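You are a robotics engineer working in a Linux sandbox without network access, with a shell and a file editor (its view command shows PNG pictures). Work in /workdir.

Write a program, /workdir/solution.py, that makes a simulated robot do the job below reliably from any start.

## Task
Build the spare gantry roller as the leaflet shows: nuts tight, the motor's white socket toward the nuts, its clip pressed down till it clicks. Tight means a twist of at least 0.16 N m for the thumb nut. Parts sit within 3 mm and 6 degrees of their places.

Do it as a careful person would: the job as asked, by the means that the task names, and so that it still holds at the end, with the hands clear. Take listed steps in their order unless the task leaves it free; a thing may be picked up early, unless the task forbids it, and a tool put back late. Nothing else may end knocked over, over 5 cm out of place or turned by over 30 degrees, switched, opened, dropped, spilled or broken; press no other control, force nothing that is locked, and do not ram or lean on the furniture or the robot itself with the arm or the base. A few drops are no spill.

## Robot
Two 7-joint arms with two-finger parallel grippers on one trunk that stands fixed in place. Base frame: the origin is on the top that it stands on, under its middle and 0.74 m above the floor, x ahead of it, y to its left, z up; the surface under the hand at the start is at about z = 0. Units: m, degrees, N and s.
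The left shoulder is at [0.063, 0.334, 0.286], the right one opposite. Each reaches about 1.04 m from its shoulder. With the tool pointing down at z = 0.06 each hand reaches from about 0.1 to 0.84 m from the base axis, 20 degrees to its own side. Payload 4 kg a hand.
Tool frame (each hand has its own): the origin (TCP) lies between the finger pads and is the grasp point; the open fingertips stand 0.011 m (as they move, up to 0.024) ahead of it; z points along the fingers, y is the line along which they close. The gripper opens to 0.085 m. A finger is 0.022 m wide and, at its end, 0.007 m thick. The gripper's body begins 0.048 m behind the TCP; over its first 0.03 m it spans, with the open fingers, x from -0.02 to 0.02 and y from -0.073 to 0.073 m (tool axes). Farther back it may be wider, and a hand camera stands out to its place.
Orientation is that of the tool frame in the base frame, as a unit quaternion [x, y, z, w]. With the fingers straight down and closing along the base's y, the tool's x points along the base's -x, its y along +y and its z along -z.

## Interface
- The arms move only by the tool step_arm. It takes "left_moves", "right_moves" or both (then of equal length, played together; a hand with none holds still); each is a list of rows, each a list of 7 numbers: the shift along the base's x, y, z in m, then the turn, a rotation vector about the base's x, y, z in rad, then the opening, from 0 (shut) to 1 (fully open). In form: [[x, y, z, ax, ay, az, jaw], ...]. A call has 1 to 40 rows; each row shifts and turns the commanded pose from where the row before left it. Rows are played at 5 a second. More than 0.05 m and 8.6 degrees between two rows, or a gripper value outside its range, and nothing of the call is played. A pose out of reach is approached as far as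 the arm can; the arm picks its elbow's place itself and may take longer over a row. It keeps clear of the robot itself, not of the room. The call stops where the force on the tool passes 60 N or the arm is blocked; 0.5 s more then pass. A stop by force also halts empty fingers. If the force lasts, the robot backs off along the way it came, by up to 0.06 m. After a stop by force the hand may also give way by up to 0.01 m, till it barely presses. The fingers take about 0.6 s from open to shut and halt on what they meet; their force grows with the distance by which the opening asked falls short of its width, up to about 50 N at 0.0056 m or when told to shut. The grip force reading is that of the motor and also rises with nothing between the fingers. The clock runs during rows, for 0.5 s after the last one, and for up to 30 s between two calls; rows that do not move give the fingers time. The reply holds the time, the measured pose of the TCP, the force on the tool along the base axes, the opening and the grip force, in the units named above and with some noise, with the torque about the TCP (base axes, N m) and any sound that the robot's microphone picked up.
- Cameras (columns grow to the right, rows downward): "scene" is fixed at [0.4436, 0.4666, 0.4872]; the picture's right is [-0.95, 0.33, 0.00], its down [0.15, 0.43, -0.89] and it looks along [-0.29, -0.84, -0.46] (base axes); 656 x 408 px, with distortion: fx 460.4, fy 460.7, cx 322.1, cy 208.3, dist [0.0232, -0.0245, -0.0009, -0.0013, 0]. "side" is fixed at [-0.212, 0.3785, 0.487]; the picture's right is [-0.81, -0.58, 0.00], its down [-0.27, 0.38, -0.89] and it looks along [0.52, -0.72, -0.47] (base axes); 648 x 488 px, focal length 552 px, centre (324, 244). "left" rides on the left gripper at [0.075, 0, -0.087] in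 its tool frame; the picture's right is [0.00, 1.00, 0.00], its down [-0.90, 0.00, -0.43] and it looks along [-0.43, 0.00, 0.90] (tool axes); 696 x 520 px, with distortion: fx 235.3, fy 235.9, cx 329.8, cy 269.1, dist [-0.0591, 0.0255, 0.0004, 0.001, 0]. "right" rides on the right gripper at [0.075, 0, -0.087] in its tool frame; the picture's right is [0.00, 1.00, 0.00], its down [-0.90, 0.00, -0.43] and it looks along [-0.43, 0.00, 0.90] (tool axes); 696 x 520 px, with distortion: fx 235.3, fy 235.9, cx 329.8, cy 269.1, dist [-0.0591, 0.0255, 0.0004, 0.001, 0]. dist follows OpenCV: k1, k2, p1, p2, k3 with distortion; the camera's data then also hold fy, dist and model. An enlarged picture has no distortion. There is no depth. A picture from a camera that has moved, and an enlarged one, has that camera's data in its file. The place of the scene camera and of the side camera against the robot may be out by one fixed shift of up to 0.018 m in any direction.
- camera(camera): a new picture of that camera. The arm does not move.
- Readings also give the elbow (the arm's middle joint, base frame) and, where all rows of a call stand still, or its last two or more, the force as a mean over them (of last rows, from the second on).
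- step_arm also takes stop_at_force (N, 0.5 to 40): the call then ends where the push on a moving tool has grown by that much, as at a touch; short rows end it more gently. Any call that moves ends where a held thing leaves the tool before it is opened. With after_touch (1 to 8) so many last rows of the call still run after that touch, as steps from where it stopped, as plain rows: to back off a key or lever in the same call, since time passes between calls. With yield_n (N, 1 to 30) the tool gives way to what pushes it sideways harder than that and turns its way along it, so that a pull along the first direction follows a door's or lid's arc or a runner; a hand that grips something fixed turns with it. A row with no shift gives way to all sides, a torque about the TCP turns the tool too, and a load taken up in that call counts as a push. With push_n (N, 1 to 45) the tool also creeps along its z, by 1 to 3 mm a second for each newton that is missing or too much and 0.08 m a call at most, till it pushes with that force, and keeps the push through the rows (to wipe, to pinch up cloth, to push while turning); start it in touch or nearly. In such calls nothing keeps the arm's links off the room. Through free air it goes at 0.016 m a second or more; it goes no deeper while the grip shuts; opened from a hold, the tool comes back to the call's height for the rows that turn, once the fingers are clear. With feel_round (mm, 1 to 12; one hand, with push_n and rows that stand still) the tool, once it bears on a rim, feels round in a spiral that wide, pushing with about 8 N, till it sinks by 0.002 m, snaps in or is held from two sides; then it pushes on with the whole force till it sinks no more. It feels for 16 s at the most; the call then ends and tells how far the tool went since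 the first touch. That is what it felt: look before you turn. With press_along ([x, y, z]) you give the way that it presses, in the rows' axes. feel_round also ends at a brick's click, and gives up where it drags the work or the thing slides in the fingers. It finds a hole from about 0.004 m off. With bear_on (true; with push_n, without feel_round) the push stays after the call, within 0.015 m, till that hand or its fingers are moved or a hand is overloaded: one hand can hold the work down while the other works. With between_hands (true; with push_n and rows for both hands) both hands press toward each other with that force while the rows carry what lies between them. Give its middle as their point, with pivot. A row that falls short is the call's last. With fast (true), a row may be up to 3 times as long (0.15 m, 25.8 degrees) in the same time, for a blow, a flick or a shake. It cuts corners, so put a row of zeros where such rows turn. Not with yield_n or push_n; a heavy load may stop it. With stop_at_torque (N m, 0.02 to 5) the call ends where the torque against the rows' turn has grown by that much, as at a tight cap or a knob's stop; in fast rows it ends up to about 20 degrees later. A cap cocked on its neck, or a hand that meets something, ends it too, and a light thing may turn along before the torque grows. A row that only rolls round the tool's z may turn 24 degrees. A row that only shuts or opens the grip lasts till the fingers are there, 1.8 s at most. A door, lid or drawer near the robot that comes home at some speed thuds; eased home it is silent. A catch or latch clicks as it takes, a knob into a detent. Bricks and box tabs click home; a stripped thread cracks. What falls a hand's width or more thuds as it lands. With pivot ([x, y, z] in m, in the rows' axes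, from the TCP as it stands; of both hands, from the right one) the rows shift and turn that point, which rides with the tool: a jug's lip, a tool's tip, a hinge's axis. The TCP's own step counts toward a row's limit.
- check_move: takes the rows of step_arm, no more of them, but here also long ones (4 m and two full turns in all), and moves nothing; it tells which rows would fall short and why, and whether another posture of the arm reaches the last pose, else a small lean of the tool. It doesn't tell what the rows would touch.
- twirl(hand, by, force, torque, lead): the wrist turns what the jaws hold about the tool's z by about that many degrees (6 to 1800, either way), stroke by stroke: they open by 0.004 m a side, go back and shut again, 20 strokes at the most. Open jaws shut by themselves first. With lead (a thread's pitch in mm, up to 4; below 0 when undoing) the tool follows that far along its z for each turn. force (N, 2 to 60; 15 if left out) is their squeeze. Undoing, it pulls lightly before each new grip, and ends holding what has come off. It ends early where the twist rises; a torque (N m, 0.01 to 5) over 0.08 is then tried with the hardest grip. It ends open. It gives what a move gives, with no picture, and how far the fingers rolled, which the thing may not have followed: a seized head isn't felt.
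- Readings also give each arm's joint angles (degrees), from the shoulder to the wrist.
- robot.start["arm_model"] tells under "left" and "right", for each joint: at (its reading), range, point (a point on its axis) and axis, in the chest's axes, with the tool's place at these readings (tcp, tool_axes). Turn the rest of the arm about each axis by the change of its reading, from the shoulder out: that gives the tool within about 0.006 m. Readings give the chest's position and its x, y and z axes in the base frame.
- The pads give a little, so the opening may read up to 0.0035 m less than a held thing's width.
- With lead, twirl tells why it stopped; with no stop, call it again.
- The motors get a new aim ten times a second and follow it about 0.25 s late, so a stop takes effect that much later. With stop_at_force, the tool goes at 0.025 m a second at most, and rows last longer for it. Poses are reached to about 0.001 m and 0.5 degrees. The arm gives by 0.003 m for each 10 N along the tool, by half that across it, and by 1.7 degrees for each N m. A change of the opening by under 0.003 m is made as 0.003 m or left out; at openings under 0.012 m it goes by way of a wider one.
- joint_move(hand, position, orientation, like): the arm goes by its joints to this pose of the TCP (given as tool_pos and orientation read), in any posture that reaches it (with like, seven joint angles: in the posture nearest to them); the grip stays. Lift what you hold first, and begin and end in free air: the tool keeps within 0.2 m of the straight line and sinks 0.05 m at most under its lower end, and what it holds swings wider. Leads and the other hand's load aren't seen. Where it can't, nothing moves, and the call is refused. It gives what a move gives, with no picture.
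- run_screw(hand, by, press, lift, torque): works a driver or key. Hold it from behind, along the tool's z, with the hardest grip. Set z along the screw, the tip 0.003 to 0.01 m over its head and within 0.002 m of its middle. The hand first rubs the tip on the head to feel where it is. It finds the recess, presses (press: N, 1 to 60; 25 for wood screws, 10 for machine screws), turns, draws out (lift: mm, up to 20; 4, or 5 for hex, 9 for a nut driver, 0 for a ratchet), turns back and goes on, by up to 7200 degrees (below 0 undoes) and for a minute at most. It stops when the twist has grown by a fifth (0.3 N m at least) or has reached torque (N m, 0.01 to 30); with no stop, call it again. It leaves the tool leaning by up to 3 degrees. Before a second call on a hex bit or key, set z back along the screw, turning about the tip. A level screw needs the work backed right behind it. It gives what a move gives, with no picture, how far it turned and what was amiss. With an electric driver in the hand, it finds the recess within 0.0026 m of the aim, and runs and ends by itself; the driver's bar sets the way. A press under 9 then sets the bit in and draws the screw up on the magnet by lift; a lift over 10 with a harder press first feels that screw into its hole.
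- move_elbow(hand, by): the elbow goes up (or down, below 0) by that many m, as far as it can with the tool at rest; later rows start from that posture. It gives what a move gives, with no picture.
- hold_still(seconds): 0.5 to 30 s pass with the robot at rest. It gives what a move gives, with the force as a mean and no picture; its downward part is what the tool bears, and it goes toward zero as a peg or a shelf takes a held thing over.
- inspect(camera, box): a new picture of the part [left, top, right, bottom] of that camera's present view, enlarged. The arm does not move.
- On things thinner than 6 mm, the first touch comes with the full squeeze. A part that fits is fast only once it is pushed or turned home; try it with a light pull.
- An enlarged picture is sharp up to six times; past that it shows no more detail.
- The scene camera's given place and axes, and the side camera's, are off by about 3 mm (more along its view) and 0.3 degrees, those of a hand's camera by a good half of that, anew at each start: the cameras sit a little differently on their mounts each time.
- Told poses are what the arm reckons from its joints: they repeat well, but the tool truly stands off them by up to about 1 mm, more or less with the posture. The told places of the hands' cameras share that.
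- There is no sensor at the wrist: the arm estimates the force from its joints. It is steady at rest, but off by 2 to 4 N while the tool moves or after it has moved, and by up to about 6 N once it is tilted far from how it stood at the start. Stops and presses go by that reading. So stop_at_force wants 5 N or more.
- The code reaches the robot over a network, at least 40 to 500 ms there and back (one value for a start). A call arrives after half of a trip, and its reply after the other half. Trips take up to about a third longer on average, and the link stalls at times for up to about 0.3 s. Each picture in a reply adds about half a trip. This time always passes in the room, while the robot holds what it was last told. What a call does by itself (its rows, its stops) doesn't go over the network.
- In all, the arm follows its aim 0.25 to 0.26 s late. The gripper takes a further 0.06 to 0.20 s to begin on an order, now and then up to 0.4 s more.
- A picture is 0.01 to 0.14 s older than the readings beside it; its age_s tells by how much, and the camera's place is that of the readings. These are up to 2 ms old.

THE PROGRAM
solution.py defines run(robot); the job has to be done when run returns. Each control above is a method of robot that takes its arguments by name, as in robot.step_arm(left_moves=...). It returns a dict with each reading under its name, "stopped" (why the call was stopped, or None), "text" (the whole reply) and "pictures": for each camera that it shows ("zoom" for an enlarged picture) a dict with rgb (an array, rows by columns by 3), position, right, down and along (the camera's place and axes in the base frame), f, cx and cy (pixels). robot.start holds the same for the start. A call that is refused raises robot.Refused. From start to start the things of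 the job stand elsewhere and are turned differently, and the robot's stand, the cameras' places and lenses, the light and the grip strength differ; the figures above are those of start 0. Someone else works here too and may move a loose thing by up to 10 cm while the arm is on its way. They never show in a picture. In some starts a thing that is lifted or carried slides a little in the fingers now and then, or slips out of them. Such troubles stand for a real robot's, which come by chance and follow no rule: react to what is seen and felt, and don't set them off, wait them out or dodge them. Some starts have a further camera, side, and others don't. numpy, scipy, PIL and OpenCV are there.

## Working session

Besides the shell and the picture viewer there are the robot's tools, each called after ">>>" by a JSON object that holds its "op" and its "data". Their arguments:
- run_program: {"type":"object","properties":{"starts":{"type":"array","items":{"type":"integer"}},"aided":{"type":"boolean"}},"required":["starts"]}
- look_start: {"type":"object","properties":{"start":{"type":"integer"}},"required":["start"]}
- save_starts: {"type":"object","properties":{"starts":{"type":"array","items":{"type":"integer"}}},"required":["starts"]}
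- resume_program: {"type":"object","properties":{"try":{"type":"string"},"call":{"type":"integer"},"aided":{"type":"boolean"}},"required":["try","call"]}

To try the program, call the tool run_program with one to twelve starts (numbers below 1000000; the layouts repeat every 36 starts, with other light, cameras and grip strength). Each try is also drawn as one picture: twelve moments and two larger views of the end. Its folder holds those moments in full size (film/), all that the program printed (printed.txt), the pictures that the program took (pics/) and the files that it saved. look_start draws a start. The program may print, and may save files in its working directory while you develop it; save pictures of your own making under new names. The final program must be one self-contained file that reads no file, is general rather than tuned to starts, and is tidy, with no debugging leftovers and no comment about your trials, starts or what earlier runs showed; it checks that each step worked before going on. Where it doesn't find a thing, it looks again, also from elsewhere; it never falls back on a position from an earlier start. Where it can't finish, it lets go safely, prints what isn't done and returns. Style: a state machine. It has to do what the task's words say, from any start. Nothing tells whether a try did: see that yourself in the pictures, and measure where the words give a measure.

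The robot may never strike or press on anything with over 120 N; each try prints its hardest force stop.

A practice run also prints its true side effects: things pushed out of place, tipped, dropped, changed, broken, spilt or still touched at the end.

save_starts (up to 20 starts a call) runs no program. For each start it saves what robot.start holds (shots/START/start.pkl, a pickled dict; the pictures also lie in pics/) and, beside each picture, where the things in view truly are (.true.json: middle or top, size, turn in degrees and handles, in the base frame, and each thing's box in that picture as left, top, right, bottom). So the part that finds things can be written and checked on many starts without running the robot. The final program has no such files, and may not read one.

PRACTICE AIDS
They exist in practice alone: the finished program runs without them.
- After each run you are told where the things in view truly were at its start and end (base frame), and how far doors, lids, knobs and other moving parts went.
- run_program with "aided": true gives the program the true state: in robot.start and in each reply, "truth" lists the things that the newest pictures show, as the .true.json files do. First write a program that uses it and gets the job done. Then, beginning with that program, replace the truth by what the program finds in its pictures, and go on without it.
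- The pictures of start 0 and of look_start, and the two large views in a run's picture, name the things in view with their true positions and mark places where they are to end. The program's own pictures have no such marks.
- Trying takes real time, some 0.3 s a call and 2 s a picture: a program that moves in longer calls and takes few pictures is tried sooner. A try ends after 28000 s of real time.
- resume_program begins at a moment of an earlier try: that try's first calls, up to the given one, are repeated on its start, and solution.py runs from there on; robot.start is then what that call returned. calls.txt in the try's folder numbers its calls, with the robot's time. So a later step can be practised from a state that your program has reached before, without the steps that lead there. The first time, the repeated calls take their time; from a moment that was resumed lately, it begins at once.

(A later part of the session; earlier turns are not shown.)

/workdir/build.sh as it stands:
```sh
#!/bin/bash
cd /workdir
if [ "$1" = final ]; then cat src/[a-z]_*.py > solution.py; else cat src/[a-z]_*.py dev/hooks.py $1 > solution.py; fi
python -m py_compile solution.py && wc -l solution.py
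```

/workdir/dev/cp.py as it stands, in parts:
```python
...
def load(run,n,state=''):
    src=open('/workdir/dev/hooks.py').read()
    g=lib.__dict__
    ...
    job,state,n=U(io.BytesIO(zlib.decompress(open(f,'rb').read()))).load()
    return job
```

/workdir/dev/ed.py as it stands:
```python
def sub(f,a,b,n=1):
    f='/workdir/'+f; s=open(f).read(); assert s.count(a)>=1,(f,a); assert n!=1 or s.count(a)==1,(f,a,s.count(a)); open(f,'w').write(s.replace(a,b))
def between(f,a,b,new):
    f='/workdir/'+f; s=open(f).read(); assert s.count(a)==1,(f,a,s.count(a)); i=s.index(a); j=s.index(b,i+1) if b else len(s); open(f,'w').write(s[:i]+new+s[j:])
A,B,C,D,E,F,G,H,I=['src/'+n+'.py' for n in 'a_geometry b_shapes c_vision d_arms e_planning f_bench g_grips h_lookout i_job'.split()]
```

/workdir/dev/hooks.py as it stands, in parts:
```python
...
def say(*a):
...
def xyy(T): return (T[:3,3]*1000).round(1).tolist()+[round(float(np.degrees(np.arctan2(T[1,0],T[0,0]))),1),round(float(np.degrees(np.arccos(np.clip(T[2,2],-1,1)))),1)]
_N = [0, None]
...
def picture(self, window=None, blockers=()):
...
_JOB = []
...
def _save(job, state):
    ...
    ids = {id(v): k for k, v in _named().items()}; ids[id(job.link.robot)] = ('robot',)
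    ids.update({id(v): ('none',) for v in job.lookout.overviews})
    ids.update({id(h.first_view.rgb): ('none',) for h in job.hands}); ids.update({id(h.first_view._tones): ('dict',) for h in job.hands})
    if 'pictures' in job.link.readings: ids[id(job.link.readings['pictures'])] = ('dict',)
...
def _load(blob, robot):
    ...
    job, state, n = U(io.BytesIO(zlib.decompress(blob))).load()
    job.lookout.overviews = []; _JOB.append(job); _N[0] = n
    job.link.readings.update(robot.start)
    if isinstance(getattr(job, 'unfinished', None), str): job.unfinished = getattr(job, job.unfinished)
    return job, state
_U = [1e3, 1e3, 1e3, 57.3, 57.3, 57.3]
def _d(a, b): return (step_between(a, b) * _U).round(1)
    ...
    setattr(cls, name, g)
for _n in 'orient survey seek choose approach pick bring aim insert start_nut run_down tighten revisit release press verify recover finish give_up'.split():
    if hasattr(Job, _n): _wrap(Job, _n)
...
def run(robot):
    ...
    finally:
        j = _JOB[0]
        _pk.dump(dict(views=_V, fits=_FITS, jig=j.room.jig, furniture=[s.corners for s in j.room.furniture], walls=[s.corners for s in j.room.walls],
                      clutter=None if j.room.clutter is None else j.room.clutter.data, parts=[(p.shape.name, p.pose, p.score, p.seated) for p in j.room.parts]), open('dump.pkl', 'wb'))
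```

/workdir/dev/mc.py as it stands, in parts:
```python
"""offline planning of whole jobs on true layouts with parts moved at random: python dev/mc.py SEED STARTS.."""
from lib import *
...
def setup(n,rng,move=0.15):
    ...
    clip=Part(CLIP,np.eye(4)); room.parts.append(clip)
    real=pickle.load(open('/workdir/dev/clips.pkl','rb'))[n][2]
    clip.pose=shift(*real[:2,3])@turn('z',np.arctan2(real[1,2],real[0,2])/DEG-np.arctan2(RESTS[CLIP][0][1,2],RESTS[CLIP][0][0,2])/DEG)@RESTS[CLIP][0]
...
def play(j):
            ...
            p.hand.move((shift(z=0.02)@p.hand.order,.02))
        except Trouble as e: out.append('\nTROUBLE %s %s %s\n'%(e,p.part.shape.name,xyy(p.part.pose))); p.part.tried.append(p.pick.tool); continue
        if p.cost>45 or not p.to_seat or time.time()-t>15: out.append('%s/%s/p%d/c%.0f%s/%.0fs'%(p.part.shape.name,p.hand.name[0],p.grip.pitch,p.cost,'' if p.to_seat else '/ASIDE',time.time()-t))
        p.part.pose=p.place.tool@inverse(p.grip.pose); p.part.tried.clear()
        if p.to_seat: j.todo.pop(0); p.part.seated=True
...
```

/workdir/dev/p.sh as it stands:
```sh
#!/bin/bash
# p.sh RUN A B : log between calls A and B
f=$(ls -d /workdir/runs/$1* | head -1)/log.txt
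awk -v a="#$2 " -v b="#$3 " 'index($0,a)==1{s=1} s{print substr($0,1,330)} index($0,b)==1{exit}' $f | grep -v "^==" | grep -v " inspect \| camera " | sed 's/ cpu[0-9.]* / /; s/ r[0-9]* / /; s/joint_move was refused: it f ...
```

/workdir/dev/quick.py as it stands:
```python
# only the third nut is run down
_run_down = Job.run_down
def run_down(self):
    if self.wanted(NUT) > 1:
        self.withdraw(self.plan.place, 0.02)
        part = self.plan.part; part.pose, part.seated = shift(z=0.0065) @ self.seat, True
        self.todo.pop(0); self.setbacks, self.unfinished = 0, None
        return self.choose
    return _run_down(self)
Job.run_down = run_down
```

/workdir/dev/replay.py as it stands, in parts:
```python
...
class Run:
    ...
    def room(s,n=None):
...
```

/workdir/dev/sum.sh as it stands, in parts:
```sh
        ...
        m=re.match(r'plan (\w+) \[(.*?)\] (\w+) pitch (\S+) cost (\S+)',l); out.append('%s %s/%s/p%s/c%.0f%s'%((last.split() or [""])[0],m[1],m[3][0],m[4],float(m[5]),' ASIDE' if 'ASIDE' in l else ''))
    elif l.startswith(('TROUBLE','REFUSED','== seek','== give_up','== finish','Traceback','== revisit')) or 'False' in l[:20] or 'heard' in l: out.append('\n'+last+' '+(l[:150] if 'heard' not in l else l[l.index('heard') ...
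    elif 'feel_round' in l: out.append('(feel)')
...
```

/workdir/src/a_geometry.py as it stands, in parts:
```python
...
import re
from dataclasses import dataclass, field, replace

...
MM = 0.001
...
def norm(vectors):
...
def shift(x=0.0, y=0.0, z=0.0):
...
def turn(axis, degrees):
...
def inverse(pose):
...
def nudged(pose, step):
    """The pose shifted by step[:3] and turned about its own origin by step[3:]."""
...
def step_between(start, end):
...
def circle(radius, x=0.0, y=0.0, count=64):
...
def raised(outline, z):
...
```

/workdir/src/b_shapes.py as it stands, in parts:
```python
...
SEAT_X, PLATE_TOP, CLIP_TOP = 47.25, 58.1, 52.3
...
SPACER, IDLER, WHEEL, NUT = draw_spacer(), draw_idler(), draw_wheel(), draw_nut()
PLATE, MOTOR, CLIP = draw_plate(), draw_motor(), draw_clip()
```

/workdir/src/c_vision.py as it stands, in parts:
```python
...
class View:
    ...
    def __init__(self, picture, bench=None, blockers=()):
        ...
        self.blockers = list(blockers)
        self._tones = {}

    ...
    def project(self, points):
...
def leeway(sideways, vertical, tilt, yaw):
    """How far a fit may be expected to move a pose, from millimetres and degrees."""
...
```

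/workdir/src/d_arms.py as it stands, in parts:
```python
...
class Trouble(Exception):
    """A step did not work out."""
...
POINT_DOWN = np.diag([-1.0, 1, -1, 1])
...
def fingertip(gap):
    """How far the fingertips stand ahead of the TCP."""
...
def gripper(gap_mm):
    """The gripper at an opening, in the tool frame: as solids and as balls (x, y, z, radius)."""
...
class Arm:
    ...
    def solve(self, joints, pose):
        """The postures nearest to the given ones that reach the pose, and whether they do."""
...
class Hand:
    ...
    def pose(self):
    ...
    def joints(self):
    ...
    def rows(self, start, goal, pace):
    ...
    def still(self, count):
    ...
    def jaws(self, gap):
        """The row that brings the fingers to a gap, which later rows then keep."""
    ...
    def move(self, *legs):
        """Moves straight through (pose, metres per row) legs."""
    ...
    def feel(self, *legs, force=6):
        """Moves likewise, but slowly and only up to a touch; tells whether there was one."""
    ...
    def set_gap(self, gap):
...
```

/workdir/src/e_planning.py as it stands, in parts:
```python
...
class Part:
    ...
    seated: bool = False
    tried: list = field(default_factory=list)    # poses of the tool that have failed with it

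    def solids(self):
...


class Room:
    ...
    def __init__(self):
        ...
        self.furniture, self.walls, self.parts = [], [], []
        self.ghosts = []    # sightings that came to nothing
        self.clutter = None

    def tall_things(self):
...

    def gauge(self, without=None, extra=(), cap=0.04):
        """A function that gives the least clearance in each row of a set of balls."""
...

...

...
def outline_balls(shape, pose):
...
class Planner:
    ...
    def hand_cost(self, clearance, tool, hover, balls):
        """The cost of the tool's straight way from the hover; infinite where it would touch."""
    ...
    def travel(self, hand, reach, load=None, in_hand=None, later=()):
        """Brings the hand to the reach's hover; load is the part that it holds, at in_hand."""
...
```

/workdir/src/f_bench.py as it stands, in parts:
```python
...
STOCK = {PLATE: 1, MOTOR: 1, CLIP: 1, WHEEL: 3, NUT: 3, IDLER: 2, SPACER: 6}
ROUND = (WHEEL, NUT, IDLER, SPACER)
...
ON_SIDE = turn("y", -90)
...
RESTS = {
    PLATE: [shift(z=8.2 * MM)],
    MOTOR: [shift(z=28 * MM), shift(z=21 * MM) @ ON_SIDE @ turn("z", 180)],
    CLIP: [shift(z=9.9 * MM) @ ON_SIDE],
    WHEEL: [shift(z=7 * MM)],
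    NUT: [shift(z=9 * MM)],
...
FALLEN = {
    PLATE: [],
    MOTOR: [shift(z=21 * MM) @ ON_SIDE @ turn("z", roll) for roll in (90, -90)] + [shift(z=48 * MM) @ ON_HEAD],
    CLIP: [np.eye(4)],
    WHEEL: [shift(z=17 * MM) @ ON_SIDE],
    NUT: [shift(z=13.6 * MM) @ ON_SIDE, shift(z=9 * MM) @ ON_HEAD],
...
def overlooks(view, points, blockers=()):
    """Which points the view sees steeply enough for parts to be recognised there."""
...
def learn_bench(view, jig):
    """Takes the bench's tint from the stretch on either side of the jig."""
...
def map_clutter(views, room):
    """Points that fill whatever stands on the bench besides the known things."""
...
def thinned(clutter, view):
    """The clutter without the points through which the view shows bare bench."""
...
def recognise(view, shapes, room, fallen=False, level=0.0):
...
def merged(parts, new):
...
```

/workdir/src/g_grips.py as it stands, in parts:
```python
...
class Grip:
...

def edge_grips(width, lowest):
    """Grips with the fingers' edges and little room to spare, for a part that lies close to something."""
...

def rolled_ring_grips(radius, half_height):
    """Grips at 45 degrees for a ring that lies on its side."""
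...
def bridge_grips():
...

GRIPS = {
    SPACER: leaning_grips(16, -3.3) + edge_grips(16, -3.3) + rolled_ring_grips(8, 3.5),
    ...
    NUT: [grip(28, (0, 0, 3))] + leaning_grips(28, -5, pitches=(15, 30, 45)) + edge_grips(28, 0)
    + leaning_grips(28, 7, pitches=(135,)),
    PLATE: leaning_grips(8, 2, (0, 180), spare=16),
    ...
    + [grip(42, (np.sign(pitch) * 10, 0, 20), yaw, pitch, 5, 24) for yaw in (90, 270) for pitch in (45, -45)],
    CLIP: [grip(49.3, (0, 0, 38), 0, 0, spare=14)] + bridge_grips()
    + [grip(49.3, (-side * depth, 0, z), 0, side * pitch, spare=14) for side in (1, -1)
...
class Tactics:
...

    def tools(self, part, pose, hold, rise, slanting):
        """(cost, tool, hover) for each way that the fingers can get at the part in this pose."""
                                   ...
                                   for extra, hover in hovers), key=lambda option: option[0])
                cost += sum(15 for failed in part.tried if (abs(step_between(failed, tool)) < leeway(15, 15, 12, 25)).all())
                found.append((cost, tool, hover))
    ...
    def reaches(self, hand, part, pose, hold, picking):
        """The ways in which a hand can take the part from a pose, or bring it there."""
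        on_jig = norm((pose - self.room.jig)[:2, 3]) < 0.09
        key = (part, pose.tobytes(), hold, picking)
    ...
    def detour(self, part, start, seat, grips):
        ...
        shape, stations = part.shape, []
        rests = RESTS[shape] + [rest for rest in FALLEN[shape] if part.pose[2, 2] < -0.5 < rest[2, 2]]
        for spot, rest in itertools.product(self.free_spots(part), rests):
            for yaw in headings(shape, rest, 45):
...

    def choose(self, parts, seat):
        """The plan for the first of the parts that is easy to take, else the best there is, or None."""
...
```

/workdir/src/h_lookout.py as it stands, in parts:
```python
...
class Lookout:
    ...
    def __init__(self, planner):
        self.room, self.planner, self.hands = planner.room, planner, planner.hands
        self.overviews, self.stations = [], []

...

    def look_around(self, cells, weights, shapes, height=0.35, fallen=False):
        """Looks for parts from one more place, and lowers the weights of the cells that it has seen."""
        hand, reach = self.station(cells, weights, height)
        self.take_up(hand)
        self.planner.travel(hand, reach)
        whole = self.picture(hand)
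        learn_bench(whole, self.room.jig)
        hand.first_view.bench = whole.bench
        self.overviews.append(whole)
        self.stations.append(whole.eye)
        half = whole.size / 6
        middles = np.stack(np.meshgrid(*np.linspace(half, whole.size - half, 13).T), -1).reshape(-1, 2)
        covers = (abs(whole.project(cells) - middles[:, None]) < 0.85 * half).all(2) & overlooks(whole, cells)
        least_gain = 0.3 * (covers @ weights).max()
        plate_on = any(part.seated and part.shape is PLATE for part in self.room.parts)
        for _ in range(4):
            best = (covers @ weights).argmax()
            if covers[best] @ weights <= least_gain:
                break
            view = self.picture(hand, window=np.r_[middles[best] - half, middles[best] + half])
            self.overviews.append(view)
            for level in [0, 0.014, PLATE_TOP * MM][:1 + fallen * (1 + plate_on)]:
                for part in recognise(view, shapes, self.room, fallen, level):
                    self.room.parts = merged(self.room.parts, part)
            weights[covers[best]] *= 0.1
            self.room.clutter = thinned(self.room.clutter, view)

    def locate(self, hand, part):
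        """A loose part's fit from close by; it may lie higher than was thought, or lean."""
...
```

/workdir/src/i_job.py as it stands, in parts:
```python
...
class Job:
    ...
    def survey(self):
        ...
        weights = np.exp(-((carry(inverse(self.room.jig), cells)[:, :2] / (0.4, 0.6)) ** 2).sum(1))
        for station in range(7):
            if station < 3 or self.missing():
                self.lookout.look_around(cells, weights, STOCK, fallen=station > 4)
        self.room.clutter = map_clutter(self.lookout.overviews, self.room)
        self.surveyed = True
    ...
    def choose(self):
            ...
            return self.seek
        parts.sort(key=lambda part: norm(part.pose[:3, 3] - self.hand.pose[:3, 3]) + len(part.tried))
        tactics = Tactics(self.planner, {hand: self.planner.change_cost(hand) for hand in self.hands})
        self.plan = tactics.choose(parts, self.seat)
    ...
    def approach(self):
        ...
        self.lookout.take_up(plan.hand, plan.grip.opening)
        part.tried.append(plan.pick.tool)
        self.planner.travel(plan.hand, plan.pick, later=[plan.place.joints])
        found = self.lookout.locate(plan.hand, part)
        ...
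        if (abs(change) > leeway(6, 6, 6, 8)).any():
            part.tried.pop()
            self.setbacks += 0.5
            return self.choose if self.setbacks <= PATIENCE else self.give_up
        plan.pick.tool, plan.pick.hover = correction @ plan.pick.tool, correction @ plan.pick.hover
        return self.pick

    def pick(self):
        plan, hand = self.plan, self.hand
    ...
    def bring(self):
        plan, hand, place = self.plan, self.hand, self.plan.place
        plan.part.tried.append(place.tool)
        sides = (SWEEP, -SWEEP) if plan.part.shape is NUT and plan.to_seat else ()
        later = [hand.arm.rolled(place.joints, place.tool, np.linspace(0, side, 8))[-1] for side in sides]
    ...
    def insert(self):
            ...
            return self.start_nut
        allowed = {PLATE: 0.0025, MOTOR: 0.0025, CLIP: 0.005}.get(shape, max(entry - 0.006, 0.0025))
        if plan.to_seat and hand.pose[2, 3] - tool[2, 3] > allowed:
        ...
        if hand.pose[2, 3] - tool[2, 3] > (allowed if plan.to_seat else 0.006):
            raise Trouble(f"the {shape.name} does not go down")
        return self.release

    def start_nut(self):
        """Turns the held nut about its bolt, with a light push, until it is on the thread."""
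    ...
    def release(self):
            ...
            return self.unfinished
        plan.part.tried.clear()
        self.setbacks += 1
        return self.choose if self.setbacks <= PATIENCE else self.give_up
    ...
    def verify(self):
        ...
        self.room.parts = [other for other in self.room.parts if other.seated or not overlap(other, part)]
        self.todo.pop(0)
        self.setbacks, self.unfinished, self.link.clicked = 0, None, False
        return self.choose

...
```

View /workdir/view/a.png

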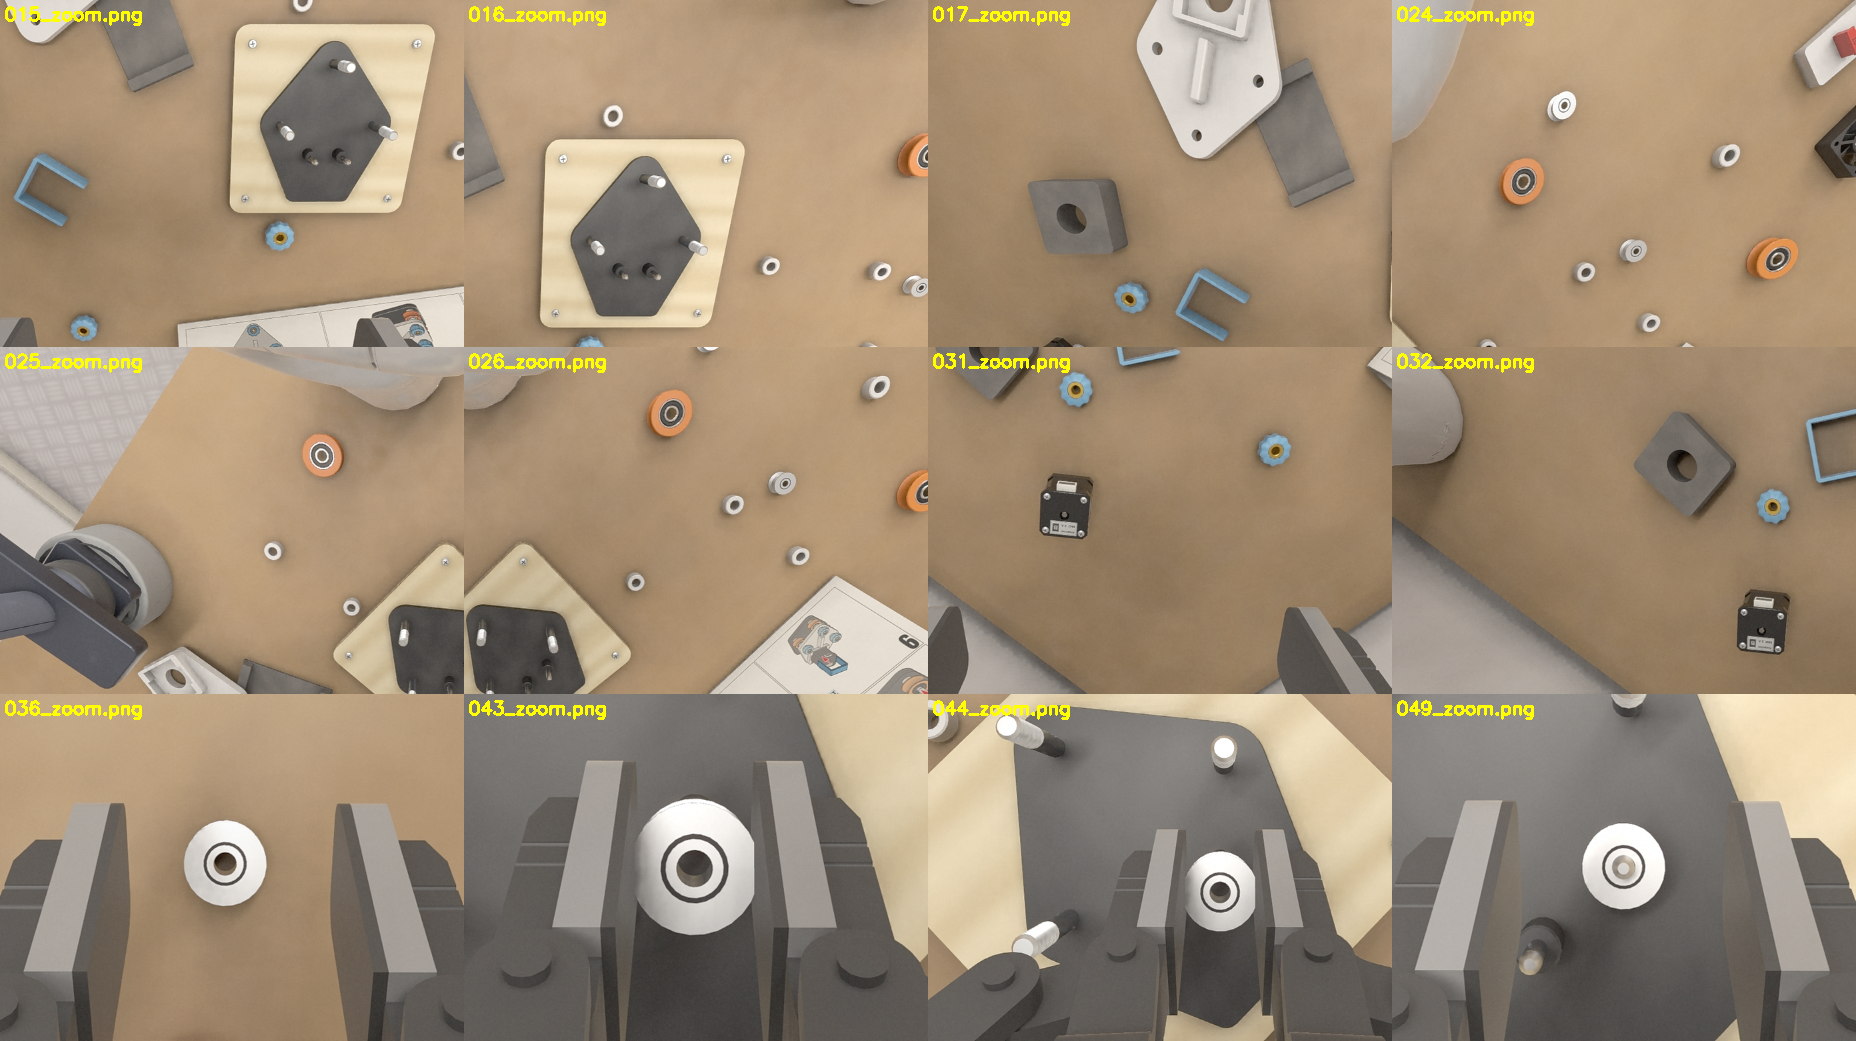

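```bash
cd /workdir && rm -rf src_ctx5 && cp -r src src_ctx8 && cat > /tmp/e1.py <<'X'
import sys; sys.path.insert(0,'/workdir/dev')
from ed import *
# ---- memory
sub(C,'self._tones = {}','self.tones = {}')
sub(C,'self._tones','self.tones',0)
sub('dev/hooks.py','h.first_view._tones','h.first_view.tones')
sub('dev/hooks.py',"    ids.update({id(v): ('none',) for v in job.lookout.overviews})\n",'')
sub('dev/hooks.py',"job.lookout.overviews = []; _JOB.append(job); _N[0] = n","_JOB.append(job); _N[0] = n\n    job.room.__dict__.setdefault('tried', [])\n    for h in job.hands: h.first_view.tones = {}")
sub(H,'self.overviews, self.stations = [], []','self.stations = []')
between(H,'    def look_around(','    def locate(','''    def look_around(self, cells, weights, shapes, height=0.35, fallen=False):
        """Looks for parts from one more place, lowers the weights of the cells seen, and gives the views."""
        hand, reach = self.station(cells, weights, height)
        self.take_up(hand)
        self.planner.travel(hand, reach)
        whole = self.picture(hand)
        learn_bench(whole, self.room.jig)
        hand.first_view.bench = whole.bench
        self.stations.append(whole.eye)
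        half = whole.size / 6
        middles = np.stack(np.meshgrid(*np.linspace(half, whole.size - half, 13).T), -1).reshape(-1, 2)
        covers = (abs(whole.project(cells) - middles[:, None]) < 0.85 * half).all(2) & overlooks(whole, cells)
        least_gain, views = 0.3 * (covers @ weights).max(), [whole]
        plate_on = any(part.seated and part.shape is PLATE for part in self.room.parts)
        while len(views) < 5 and (covers @ weights).max() > least_gain:
            best = (covers @ weights).argmax()
            view = self.picture(hand, window=np.r_[middles[best] - half, middles[best] + half])
            for level in [0, 0.014, PLATE_TOP * MM][:1 + fallen * (1 + plate_on)]:
                for part in recognise(view, shapes, self.room, fallen, level):
                    self.room.parts = merged(self.room.parts, part)
            weights[covers[best]] *= 0.1
            self.room.clutter = thinned(self.room.clutter, view)
            view.tones.clear()
            views.append(view)
        return views

''')
sub(I,'''        for station in range(7):
            if station < 3 or self.missing():
                self.lookout.look_around(cells, weights, STOCK, fallen=station > 4)
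        self.room.clutter = map_clutter(self.lookout.overviews, self.room)''','''        views = []
        for station in range(7):
            if station < 3 or self.missing():
                views += self.lookout.look_around(cells, weights, STOCK, fallen=station > 4)
        self.room.clutter = map_clutter(views, self.room)''')
# ---- tried poses belong to the room
sub(E,"    tried: list = field(default_factory=list)    # poses of the tool that have failed with it\n","")
sub(A,"from dataclasses import dataclass, field, replace","from dataclasses import dataclass, replace")
sub(E,"        self.ghosts = []    # sightings that came to nothing\n","        self.ghosts = []    # sightings that came to nothing\n        self.tried = []     # poses of the tool that have not led on with the present part\n")
sub(G,"for failed in part.tried","for failed in self.room.tried")
sub(I,"        part.tried.append(plan.pick.tool)\n","        self.room.tried.append(plan.pick.tool)\n")
sub(I,"            part.tried.pop()\n","            self.room.tried.pop()\n")
sub(I,"        plan.part.tried.append(place.tool)\n","        self.room.tried.append(place.tool)\n")
sub(I,"        plan.part.tried.clear()\n","")
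sub(I,"        self.todo.pop(0)\n","        self.todo.pop(0)\n        self.room.tried.clear()\n")
sub(E,'''    def gauge(self,''','''    def on_jig(self, pose):
        return norm((pose - self.jig)[:2, 3]) < 0.09

    def gauge(self,''')
sub(G,"on_jig = norm((pose - self.room.jig)[:2, 3]) < 0.09","on_jig = self.room.on_jig(pose)")
between(I,"        parts.sort(key=","        tactics = Tactics(self.planner, {hand: self.planner.change_cost",'''        parts = [part for part in parts if self.room.on_jig(part.pose) and self.setbacks < PATIENCE / 2] or parts
        parts.sort(key=lambda part: norm(part.pose[:3, 3] - self.hand.pose[:3, 3]))
''')
# ---- grips
between(G,"def edge_grips(","GRIPS = {",'''def edge_grips(width, lowest, yaw=0):
    """Grips with the fingers' edges and little room to spare, for a part that lies close to something."""
    return [grip(width, (x, 0, lowest), yaw, cost=12, spare=7) for x in (7, -7)]


def laid_down(grips, z=0):
    """The grips from above for a part that lies on its side, about the point z on its axis."""
    return [replace(hold, pose=shift(z=z * MM) @ inverse(ON_SIDE) @ hold.pose, cost=hold.cost + 12) for hold in grips]


def lying_ring_grips(radius, half_height):
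    """Grips at 45 degrees, to stand a ring up, and others that only get it out of a tight place."""
    x = min(radius - 9.3, 4)
    z = x - half_height + 0.5
    righting = [grip(2 * radius, (-side * x, 0, z), 0, side * 45, 10, drop=max(9.5 - half_height - z, 0)) for side in (1, -1)]
    return righting + laid_down(leaning_grips(2 * radius, -3, pitches=(0, 25)) + edge_grips(2 * radius, -3)
                                + leaning_grips(2 * half_height + 2, -3, (90,), (0, 25)) + edge_grips(2 * half_height + 2, -3, 90))


''')
sub(G,"rolled_ring_grips","lying_ring_grips",0)
sub(G,"""    + leaning_grips(28, 7, pitches=(135,)),""","""    + leaning_grips(28, 7, pitches=(135,)) + laid_down(leaning_grips(28, -3, pitches=(0, 25)), 3),""")
sub(G,"+ bridge_grips()","+ laid_down(leaning_grips(4, -3, (90, 270), spare=16), CLIP_TOP - 2)")
sub(G,"""        rests = RESTS[shape] + [rest for rest in FALLEN[shape] if part.pose[2, 2] < -0.5 < rest[2, 2]]
""","""        up = part.pose[2, :3]
        rests = RESTS[shape] + [rest for rest in FALLEN[shape] if up[2] < -0.5 < rest[2, 2] or up @ rest[2, :3] > 0.9]
""")
between(G,"    def choose(self, parts, seat):",None,'''    def drag(self, part):
        """A plan to pull the part into the open with the shut fingertips on its top, or None."""
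        clearance, balls = self.room.gauge(part), gripper(0)[1]
        body = outline_balls(part.shape, shift(z=0.002) @ part.pose)[:, :3]
        top = max(part.solids(), key=lambda solid: solid.corners[:, 2].max().round(3))
        touch = shift(*top.middle[:2], top.corners[:, 2].max() + 0.001 + fingertip(0))
        around = raised(top.middle[:2] + circle(top.radius + 0.012, count=16), body[:, 2].min() + 0.002)
        ways = [way for way in raised(circle(0.035, count=16), 0)
                if clearance(body + np.linspace(0.15, 1, 6)[:, None, None] * way, np.zeros(1)).min() > -1.5 * MM]
        ways.sort(key=lambda way: -np.minimum(clearance((around + way)[:, None], np.zeros(1)), 0.003).sum())
        options = []
        for yaw, lean, x, y in itertools.product(range(0, 360, 30), (0, 25), (0, 0.009, -0.009), (0, 0.005, -0.005)):
            tool = touch @ turn("z", yaw) @ shift(x, y) @ POINT_DOWN
            if lean:
                corner = shift(0.011, 0, fingertip(0))
                tool = tool @ shift(-0.011) @ corner @ turn("y", -lean) @ inverse(corner)
            cost = self.planner.hand_cost(clearance, tool, shift(z=0.075) @ tool, balls)
            cost += 500 * np.hypot(x, y) + 0.2 * lean + self.shunned(tool)
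            options += [(cost + extra, hand, tool) for hand, extra in self.hand_costs.items() if np.isfinite(cost)]
        for cost, hand, tool in sorted(options, key=lambda option: option[0])[:60]:
            way = next((way for way in ways if np.isfinite(self.planner.hand_cost(clearance, tool, shift(*way) @ tool, balls))), None)
            pick = None if way is None else self.planner.reach(hand, clearance, tool, shift(z=0.075) @ tool, cost)
            if pick:
                hold = Grip(inverse(part.pose) @ tool, 0, 0, 0, 0, 0)
                return Plan(part, hand, hold, pick, replace(pick, tool=shift(*way) @ tool), pick.cost + 110, False)
        return None

    def choose(self, parts, seat):
        """The plan for the first of the parts that is easy to take, else the best there is, or None."""
        plans = []
        for part in parts:
            plans += filter(None, [self.direct(part, part.pose, seat)])
            if plans and plans[-1].cost - plans[-1].place.cost < 12:
                break
        if min((plan.cost for plan in plans), default=np.inf) > 55:
            plans += filter(None, (self.detour(part, part.pose, seat, GRIPS[part.shape]) for part in parts[:3]))
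        if min((plan.cost for plan in plans), default=np.inf) > 120:
            plans += filter(None, (self.drag(part) for part in parts[:3] if part.shape in ROUND))
        return min(plans, key=lambda plan: plan.cost, default=None)
''')
sub(G,"""                cost += sum(15 for failed in self.room.tried if (abs(step_between(failed, tool)) < leeway(15, 15, 12, 25)).all())
                found.append((cost, tool, hover))
""","""                found.append((cost + self.shunned(tool), tool, hover))
""")
sub(G,"""    def tools(self, part,""","""    def shunned(self, tool):
        return sum(15 for failed in self.room.tried if (abs(step_between(failed, tool)) < leeway(15, 15, 12, 25)).all())

    def tools(self, part,""")
sub(I,"""        return self.pick

""","""        return self.pick if plan.grip.width else self.drag

    def drag(self):
        plan, hand = self.plan, self.hand
        way = (plan.place.tool - plan.pick.tool)[:2, 3]
        self.lose(plan.part)
        try:
            if hand.feel((shift(z=0.004) @ plan.pick.tool, 0.005), (shift(z=-0.005) @ plan.pick.tool, 0.001)):
                hand.play(hand.still(3) + hand.rows(hand.order, shift(*way) @ hand.order, 0.003), push_n=8)
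        finally:
            self.withdraw(plan.pick, 0.015)
        self.setbacks += 1
        return self.seek if self.setbacks <= PATIENCE else self.give_up

""")
# ---- clip
sub(I,"CLIP: 0.005}","CLIP: 0.0035}")
sub(I,"""            raise Trouble(f"the {shape.name} does not go down")
""","""            raise Trouble(f"the {shape.name} does not go down")
        if plan.to_seat and shape is CLIP and self.setbacks < PATIENCE / 2 and not self.lookout.shows_seated(hand, plan.part, self.goal):
            raise Trouble("the clip does not stand in its slots")
""")
sub('dev/hooks.py',"approach pick bring","approach drag pick bring")
sub('dev/mc.py',"p.part.tried.append(p.pick.tool)","j.room.tried.append(p.pick.tool)")
sub('dev/mc.py',"p.part.tried.clear()","j.room.tried.clear()")
sub('dev/cp.py',"    return job","    job.room.__dict__.setdefault('tried',[])\n    return job")
X
python /tmp/e1.py && ./build.sh && cat > /tmp/t1.py <<'X'
import sys; sys.path.insert(0,'/workdir/dev')
from cp import *
for run,n,st in (('028_start33',166,'choose'),('028_start17',63,'choose'),('028_start17',179,'choose')):
    try: j=load(run,n,st)
    except IndexError: print('no',run,n); continue
    print(run,n,[(xyy(p.pose),round(p.score,2)) for p in j.loose(SPACER)], xyy(j.room.jig))
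    t=time.time()
    try:
        r=j.choose(); p=j.plan; print(r.__name__,p and (xyy(p.part.pose),p.hand.name,p.grip.pitch,p.grip.width,round(p.cost),p.to_seat,xyy(p.pick.tool),xyy(p.place.tool)),time.time()-t)
    except Trouble as e: print(e,time.time()-t)
    t=time.time(); T=Tactics(j.planner,{h:0 for h in j.hands})
    for part in j.loose(SPACER)[-1:]:
        p=T.drag(part); print('drag',p and (xyy(p.part.pose),p.hand.name,round(p.cost),xyy(p.pick.tool),xyy(p.place.tool)),time.time()-t)
X
ls runs/028_start33/cp_1[6-9]* runs/028_start17/cp_6*; python /tmp/t1.py
```

```text
2402 solution.py
runs/028_start17/cp_63_choose.z
runs/028_start33/cp_160_aim.z
runs/028_start33/cp_166_choose.z
runs/028_start33/cp_166_recover.z
runs/028_start33/cp_166_seek.z
runs/028_start33/cp_185_choose.z
runs/028_start33/cp_185_recover.z
runs/028_start33/cp_185_seek.z
runs/028_start33/cp_198_choose.z
runs/028_start33/cp_198_recover.z
runs/028_start33/cp_198_seek.z
028_start33 166 [] [230.9, 70.1, 0.0, -0.2, 0.0]
seek None 1.2874603271484375e-05
028_start17 63 [([293.7, 183.2, 20.0, 0.2, 0.2], np.float64(0.78)), ([317.8, 545.2, 4.7, 0.2, 0.0], np.float64(0.77)), ([307.7, 302.9, 4.4, 0.4, 0.0], np.float64(0.77)), ([397.5, 429.1, 4.7, 0.3, 0.0], np.float64(0.76)), ([313.4, 410.7, 4.4, 1.1, 0.1], np.float64(0.73)), ([92.0, 130.3, 4.4, 0.2, 0.1], np.float64(0.72))] [280.9, 170.3, -0.0, -0.2, 0.0]
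approach ([293.7, 183.2, 20.0, 0.2, 0.2], 'right', 0, 0, 124, False, [283.5, 183.3, 52.4, -30.0, 155.0], [258.8, 158.6, 52.4, -30.0, 155.0]) 3.2987334728240967
drag ([92.0, 130.3, 4.4, 0.2, 0.1], 'right', 110, [92.0, 130.3, 34.4, 180.0, 180.0], [127.0, 130.3, 34.4, 180.0, 180.0]) 0.766094446182251
028_start17 179 [] [280.9, 170.3, -0.0, -0.2, 0.0]
seek None 2.193450927734375e-05
```

```bash
cd /workdir && sed -n 60,66p runs/028_start17/calls.txt | cut -c1-100; dev/p.sh 028_start17 57 64 | cut -c1-120; cat > dev/stop.py <<'X'
# ends after so many parts are seated
_verify = Job.verify
_COUNT = [0]
def verify(self):
    r = _verify(self); _COUNT[0] += 1
    return None if _COUNT[0] >= STOP_AFTER else r
Job.verify = verify
X
(echo "STOP_AFTER=1"; cat dev/stop.py) > /tmp/x.py; ./resume.sh 028_start17 63 /tmp/x.py
```

```text
60 140.3 s step_arm
61 141.8 s joint_move
62 141.8 s camera
63 142.0 s inspect
64 145.9 s step_arm
65 148.3 s joint_move
66 148.3 s inspect
#57 t135.2 step_arm right 8rows d[ 0.1 -0.1 90. ] jaw0.0 -> [181.8 140.5 115.4] F[1.0, 0.7, 0.2] gap15.7 gf32 q[ 73 36 -
#58 t136.9 joint_move right -> [269.3 205. 112.7] F[1.1, -0.4, 0.0] gap0.0 gf26 q[ 67 46 -3 74 2 60 110] off3 STOP:stopp
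TROUBLE in bring : the right arm was stopped: stopped (right hand): the held thing left the tool
#59 t138.3 step_arm right 2rows d[0. 0. 0.] jaw28.0 -> [267.8 204.8 112.6] F[0.1, -0.3, 0.3] gap28.0 gf0 q[ 67 46 -3 74 
#60 t140.3 step_arm right 2rows d[0. 0. 0.] jaw85.3 -> [268.6 205.1 112.7] F[0.0, -0.1, -0.3] gap85.1 gf0 q[ 67 46 -3 74
#61 t141.8 joint_move right -> [280.8 150. 250.6] F[-0.5, 1.0, 1.3] gap85.1 gf0 q[ 63 32 -3 72 1 75 114] off3
parts
plan spacer [307.7, 302.9, 4.4, 0.4, 0.0] right pitch 0 cost 9.4 pick 0.1 place 6.9 [ 69. 63. -0. 40. 0. 77. 112.] [68. 
#64 t145.9 step_arm right 2rows d[0. 0. 0.] jaw28.0 -> [280.7 150. 250. ] F[-0.3, -0.1, 0.7] gap28.3 gf0 q[ 64 32 -3 73 
runs/028_start17/cp_63_choose.z
2422 solution.py
```

>>> {"op": "resume_program", "data": {"try": "028_start17", "call": 63}}

```text
start 17: the program ran to its end; ended at 228 s after 32 calls; force stops 0; side effects: none; picture: runs/029_start17/film.png
truly, at the start (base frame, m): spacer middle [0.312, 0.411, 0.005], turned -164.0 degrees; spacer middle [0.182, 0.14, 0.005], turned 103.0 degrees; grooved wheel middle [0.211, 0.412, 0.007], turned 168.0 degrees; spacer middle [0.092, 0.13, 0.005], turned -91.0 degrees; spacer middle [0.307, 0.303, 0.005], turned -39.0 degrees; grooved wheel middle [0.421, 0.537, 0.007], turned -96.0 degrees; spacer middle [0.396, 0.429, 0.005], turned 142.0 degrees; spacer middle [0.316, 0.545, 0.005], turned -130.0 degrees; grooved wheel middle [0.073, 0.228, 0.007], turned -133.0 degrees; belt idler middle [0.327, 0.452, 0.006], turned 158.0 degrees; belt idler middle [0.191, 0.467, 0.006], turned -26.0 degrees; motor plate middle [0.144, -0.065, 0.02], turned 74.0 degrees; stepper motor middle [0.395, -0.238, 0.038], turned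 -141.0 degrees; thumb nut middle [0.505, -0.074, 0.009], turned 169.0 degrees; thumb nut middle [0.336, -0.167, 0.009], turned -144.0 degrees; thumb nut middle [0.392, 0.137, 0.009], turned -174.0 degrees
truly, at the end (base frame, m): spacer middle [0.312, 0.411, 0.005], turned -164.0 degrees; spacer middle [0.281, 0.213, 0.021], turned 119.0 degrees; grooved wheel middle [0.211, 0.412, 0.007], turned 168.0 degrees; spacer middle [0.092, 0.13, 0.005], turned -91.0 degrees; spacer middle [0.307, 0.303, 0.005], turned -39.0 degrees; grooved wheel middle [0.421, 0.537, 0.007], turned -96.0 degrees; spacer middle [0.396, 0.429, 0.005], turned 142.0 degrees; spacer middle [0.316, 0.545, 0.005], turned -130.0 degrees; grooved wheel middle [0.073, 0.228, 0.007], turned -133.0 degrees; belt idler middle [0.307, 0.157, 0.037], turned 39.0 degrees; belt idler middle [0.307, 0.185, 0.037], turned -11.0 degrees; motor plate middle [0.144, -0.065, 0.02], turned 74.0 degrees; stepper motor middle [0.395, -0.238, 0.038], turned -141.0 degrees; thumb nut middle [0.505, -0.074, 0.009], turned 169.0 degrees; thumb nut middle [0.336, -0.167, 0.009], turned -144.0 degrees; thumb nut middle [0.392, 0.137, 0.009], turned -174.0 degrees
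```

```bash
cd /workdir && grep -v "^==" runs/029_start17/log.txt | sed 's/ cpu[0-9.]* / /; s/ r[0-9]* / /; s/  */ /g; s/q\[[^]]*\]//' | cut -c1-200 | head -50
```

```text
plan spacer [293.7, 183.2, 20.0, 0.2, 0.2] right pitch 0 cost 123.9 pick 13.9 place 13.9 [ 54. 45. 1. 78. -29. 63. -68.] [ 54. 45. 1. 78. -29. 63. -68.] ASIDE [269.0, 158.5, 20.0, 0.2, 0.2]
#64 t146.6 cpu-0.0 step_arm right 2rows d[0. 0. 0.] jaw0.0 -> [281. 149.9 249.7] F[-0.1, 0.9, 2.6] gap0.0 gf24 
#65 t156.5 joint_move right -> [283.3 183. 127.3] F[1.6, 1.2, 2.5] gap0.0 gf24  off0
#66 t156.5 inspect right
locate spacer [293.7, 182.7, 21.4, 0.2, 0.1] [-0. -0.5 1.3 -0.1 -0.1 0. ] sup0.90 col0.83 seen0.52
#67 t162.3 step_arm right {'stop_at_force': 6} 24rows d[ -0.1 -0.5 -78.7] jaw0.0 -> [283.1 183.3 47.9] F[0.2, 0.4, 1.4] gap0.0 gf24 
#68 t164.5 step_arm right 8rows d[-0.1 0.1 95. ] jaw0.0 -> [283.5 183.1 143.7] F[1.2, 0.5, 1.7] gap0.0 gf24 
#69 t166.8 step_arm right 2rows d[0. 0. 0.] jaw85.3 -> [283.7 183.3 143.4] F[-0.7, 0.2, 1.4] gap85.1 gf0 
#70 t169.0 joint_move right -> [281. 150.4 250.1] F[0.4, 1.1, 0.6] gap85.1 gf0  off0
#71 t169.0 camera right
#72 t169.0 inspect right
parts clip 357,-67,10/90 0.91; nut 392,136,9/0 0.76; plate 146,-64,16/9 0.94; motor 276,-198,21/90 0.42; wheel 422,536,7/0 0.74; spacer 397,429,4/0 0.76; wheel 73,228,6/0 0.80; spacer 92,130,4/0 0.72;
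plan spacer [293.6, 183.0, 18.8, -0.1, 0.1] right pitch 0 cost 129.9 pick 19.9 place 19.9 [ 65. 43. -0. 79. 0. 59. 144.] [ 65. 43. -0. 79. 0. 59. 144.] ASIDE [261.2, 169.6, 18.8, -0.1, 0.1]
#73 t175.0 step_arm right 2rows d[0. 0. 0.] jaw0.0 -> [281. 150.3 249.6] F[0.4, 1.1, 0.6] gap0.0 gf26 
#74 t186.2 joint_move right -> [288.3 173.8 123.8] F[-0.1, 1.6, 1.8] gap0.0 gf26  off2
#75 t186.2 inspect right
locate spacer [294.3, 182.5, 21.3, -0.1, 0.1] [ 0.8 -0.5 2.5 -0.1 0.2 0. ] sup0.90 col0.98 seen0.92
#76 t192.2 step_arm right {'stop_at_force': 6} 24rows d[ 0.8 -0.4 -77.4] jaw0.0 -> [289.5 174.1 50.1] F[-0.5, -0.3, 0.8] gap0.0 gf26  T[0.05, -0.07, 0.03] STOP:stopped in row 24 ( touch
#77 t195.7 step_arm right {'push_n': 8} 15rows d[-33.2 -13. 0. ] jaw0.0 -> [258.3 163.2 49.7] F[2.1, 2.3, 7.9] gap0.0 gf22 
#78 t197.9 step_arm right 8rows d[ 0.2 0.1 91.5] jaw0.0 -> [255.8 160.9 135.8] F[0.7, 0.4, -0.4] gap0.0 gf26 
#79 t200.1 step_arm right 2rows d[0. 0. 0.] jaw85.3 -> [255.8 160.6 135.2] F[0.7, 0.4, -0.3] gap84.8 gf0 
#80 t202.6 joint_move right -> [281.1 250.7 250.1] F[-0.8, 2.3, 0.5] gap84.8 gf0  off2
#81 t202.6 camera right
#82 t202.6 inspect right
parts clip 357,-67,10/90 0.91; nut 392,136,9/0 0.76; plate 146,-64,16/9 0.94; motor 276,-198,21/90 0.42; wheel 422,536,7/0 0.74; spacer 397,429,4/0 0.76; wheel 73,228,6/0 0.80; spacer 92,130,4/0 0.72;
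plan spacer [261.2, 170.2, 20.0, -0.2, 0.1] right pitch 0 cost 21.4 pick 12.7 place 6.9 [ 68. 42. -0. 83. -0. 55. 112.] [ 68. 47. -0. 71. 0. 62. 112.] 
#83 t208.1 step_arm right 2rows d[0. 0. 0.] jaw28.0 -> [280.9 250.6 250.1] F[-0.6, 1.9, 0.3] gap28.3 gf0  T[-0.15, -0.11, -0.02]
#84 t210.5 joint_move right -> [261. 170. 111.7] F[1.3, 1.2, 0.5] gap28.3 gf0  off1
#85 t210.5 inspect right
locate spacer [261.1, 170.0, 21.2, -0.2, 0.1] [-0.1 -0.1 1.2 0. 0.1 0. ] sup0.90 col1.00 seen1.00
#86 t214.8 step_arm right {'stop_at_force': 8} 16rows d[ -0. -0.1 -69.4] jaw28.0 -> [261. 170. 42.] F[-0.9, 1.0, 0.8] gap28.3 gf0  T[0.0, -0.04, 0.12]
#87 t216.1 step_arm right 2rows d[0. 0. 0.] jaw0.0 -> [261. 170.1 42.1] F[-1.0, 1.1, 1.1] gap15.1 gf32 
#88 t218.1 step_arm right 7rows d[ 0.1 -0. 85.6] jaw0.0 -> [261.4 170.2 128.5] F[0.3, 0.4, -1.1] gap15.1 gf32 
#89 t219.3 joint_move right -> [281. 212.1 111.3] F[-0.1, 0.5, 0.6] gap15.1 gf32  off1
#90 t219.3 inspect right
held spacer [ 0.3 -0. 0.4 -0. 0.5 -0. ] sup0.71 col0.47 seen0.76
#91 t219.3 inspect right
seat [-0. 0.2 -0.1 -0.2 -0. 0.1] sup0.84 seen0.83
#92 t224.4 step_arm right {'stop_at_force': 6} 20rows d[ -0. 0.4 -70.5] jaw0.0 -> [281. 212.7 42.1] F[0.1, 0.5, 3.0] gap15.1 gf31 
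inserted [-0. -0. 0.3 0.2 0.1 -0. ] entry 49.9
#93 t225.8 step_arm right 2rows d[0. 0. 0.] jaw28.0 -> [280.9 212.4 40.8] F[-0.2, 1.0, 0.2] gap28.3 gf0  T[0.05, 0.02, 0.19]
#94 t227.8 step_arm right 7rows d[ 0. 0. 90.5] jaw28.0 -> [280.7 212.6 131.1] F[-0.1, 0.8, -0.2] gap28.3 gf0  T[-0.05, -0.06, 0.01]
#95 t227.8 inspect right
on_seat spacer True [ 0.2 0.6 0.5 -0. 0.1 -1.3] [0.92 1. 0.7 ]
```

```bash
cd /workdir && cat > /tmp/e2.py <<'X'
import sys; sys.path.insert(0,'/workdir/dev')
from ed import *
between(G,"        touch = shift(*top.middle[:2]","        around = raised(","""        touch = shift(*top.middle[:2], top.corners[:, 2].max() + 0.001)
""")
between(G,"        for yaw, lean, x, y in itertools.product(range(0, 360, 30), (0, 25)","            options += [(cost + extra","""        for yaw, (lean, x), y in itertools.product(range(0, 360, 30), ((0, 11), (0, 2), (0, 20), (25, 4), (25, -4)), (0, 5, -5)):
            edge = touch @ turn("z", yaw) @ POINT_DOWN @ shift(x * MM, y * MM)
            tool = edge @ turn("y", -lean) @ shift(-0.011, 0, -fingertip(0))
            cost = self.planner.hand_cost(clearance, tool, shift(z=0.075) @ tool, balls)
            cost += 0.5 * np.hypot(x - 11, y) + 0.2 * lean + self.shunned(tool)
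""")
X
python /tmp/e2.py && cat > dev/drops.py <<'X'
# practice only: lets parts fall on purpose to exercise the recovery
import os as _os
_R = np.random.default_rng(int(_tm.time() * 1000) % 100000 + _os.getpid())
_DROPPED = set()
_bring = Job.bring
def bring(self):
    key, shape = len(self.todo), self.plan.part.shape
    if key in _DROPPED or not self.plan.to_seat: return _bring(self)
    _DROPPED.add(key)
    if _R.random() > {IDLER: .5, SPACER: .5, WHEEL: .5, NUT: .6}.get(shape, .5): return _bring(self)
    hand = self.hand; over = _R.random() < .25
    if over: _bring(self)
    a = _R.uniform(0, 2 * np.pi); d = np.array([np.cos(a), np.sin(a), 0])
    goal = nudged(hand.order, np.r_[d * _R.uniform(0.02, 0.05) + (0, 0, 0.01), _R.normal(size=3) * (.25, .25, 0) * (shape in ROUND or .5)])
    c, r = hand.arm.balls(hand.arm.solve(hand.joints[None], shift(*0.03 * d) @ goal)[0], gripper(50)[1])
    if self.room.gauge(self.plan.part)(c, r)[0] < 0.012: goal, d = hand.order, 0 * d
    hand.move((goal, 0.02))
    hand.jaws(hand.gap + 0.008)
    hand.play(hand.rows(hand.order, shift(*0.03 * d) @ hand.order, 0.008) + hand.still(2))
    hand.set_gap(0)
    say('DROP', shape.name, 'over' if over else '', xyy(hand.pose @ self.in_hand))
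    raise Trouble("dropped on purpose")
Job.bring = bring
X
cat dev/drops.py dev/quick.py > /tmp/x.py; ./build.sh /tmp/x.py
python /tmp/t1.py; for n in 3 14; do python dev/mc.py 1 $n; done
```

```text
2433 solution.py
028_start33 166 [] [230.9, 70.1, 0.0, -0.2, 0.0]
seek None 1.2636184692382812e-05
028_start17 63 [([293.7, 183.2, 20.0, 0.2, 0.2], np.float64(0.78)), ([317.8, 545.2, 4.7, 0.2, 0.0], np.float64(0.77)), ([307.7, 302.9, 4.4, 0.4, 0.0], np.float64(0.77)), ([397.5, 429.1, 4.7, 0.3, 0.0], np.float64(0.76)), ([313.4, 410.7, 4.4, 1.1, 0.1], np.float64(0.73)), ([92.0, 130.3, 4.4, 0.2, 0.1], np.float64(0.72))] [280.9, 170.3, -0.0, -0.2, 0.0]
approach ([293.7, 183.2, 20.0, 0.2, 0.2], 'right', 0, 0, 132, False, [288.4, 174.4, 50.0, -150.0, 180.0], [256.1, 161.0, 50.0, -150.0, 180.0]) 3.5447709560394287
drag ([92.0, 130.3, 4.4, 0.2, 0.1], 'right', 110, [92.0, 130.3, 34.4, 180.0, 180.0], [127.0, 130.3, 34.4, 180.0, 180.0]) 0.7460107803344727
028_start17 179 [] [280.9, 170.3, -0.0, -0.2, 0.0]
seek None 2.4557113647460938e-05
3 [280.0, -30.0] rng250 rng250 rng250 [22s]
14 [230.0, 20.0] rng250 rng250 rng250 motor/r/p90/c141/ASIDE/3s motor/r/p-45/c48/ASIDE/2s clip/l/p115/c71/ASIDE/2s clip/r/p-45/c38/23s [46s]
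```

```bash
cd /workdir && python - <<'X'
import sys; sys.path.insert(0,'/workdir/dev')
from ed import *
sub('dev/hooks.py',"        j = _JOB[0]\n","        j = _JOB[0]\n        import resource; say('MAXRSS', resource.getrusage(resource.RUSAGE_SELF).ru_maxrss // 1024)\n")
sub('dev/sum.sh',"'Traceback',","'Traceback','DROP','MAXRSS','== drag',")
X
./build.sh /tmp/x.py
```

```text
2434 solution.py
```

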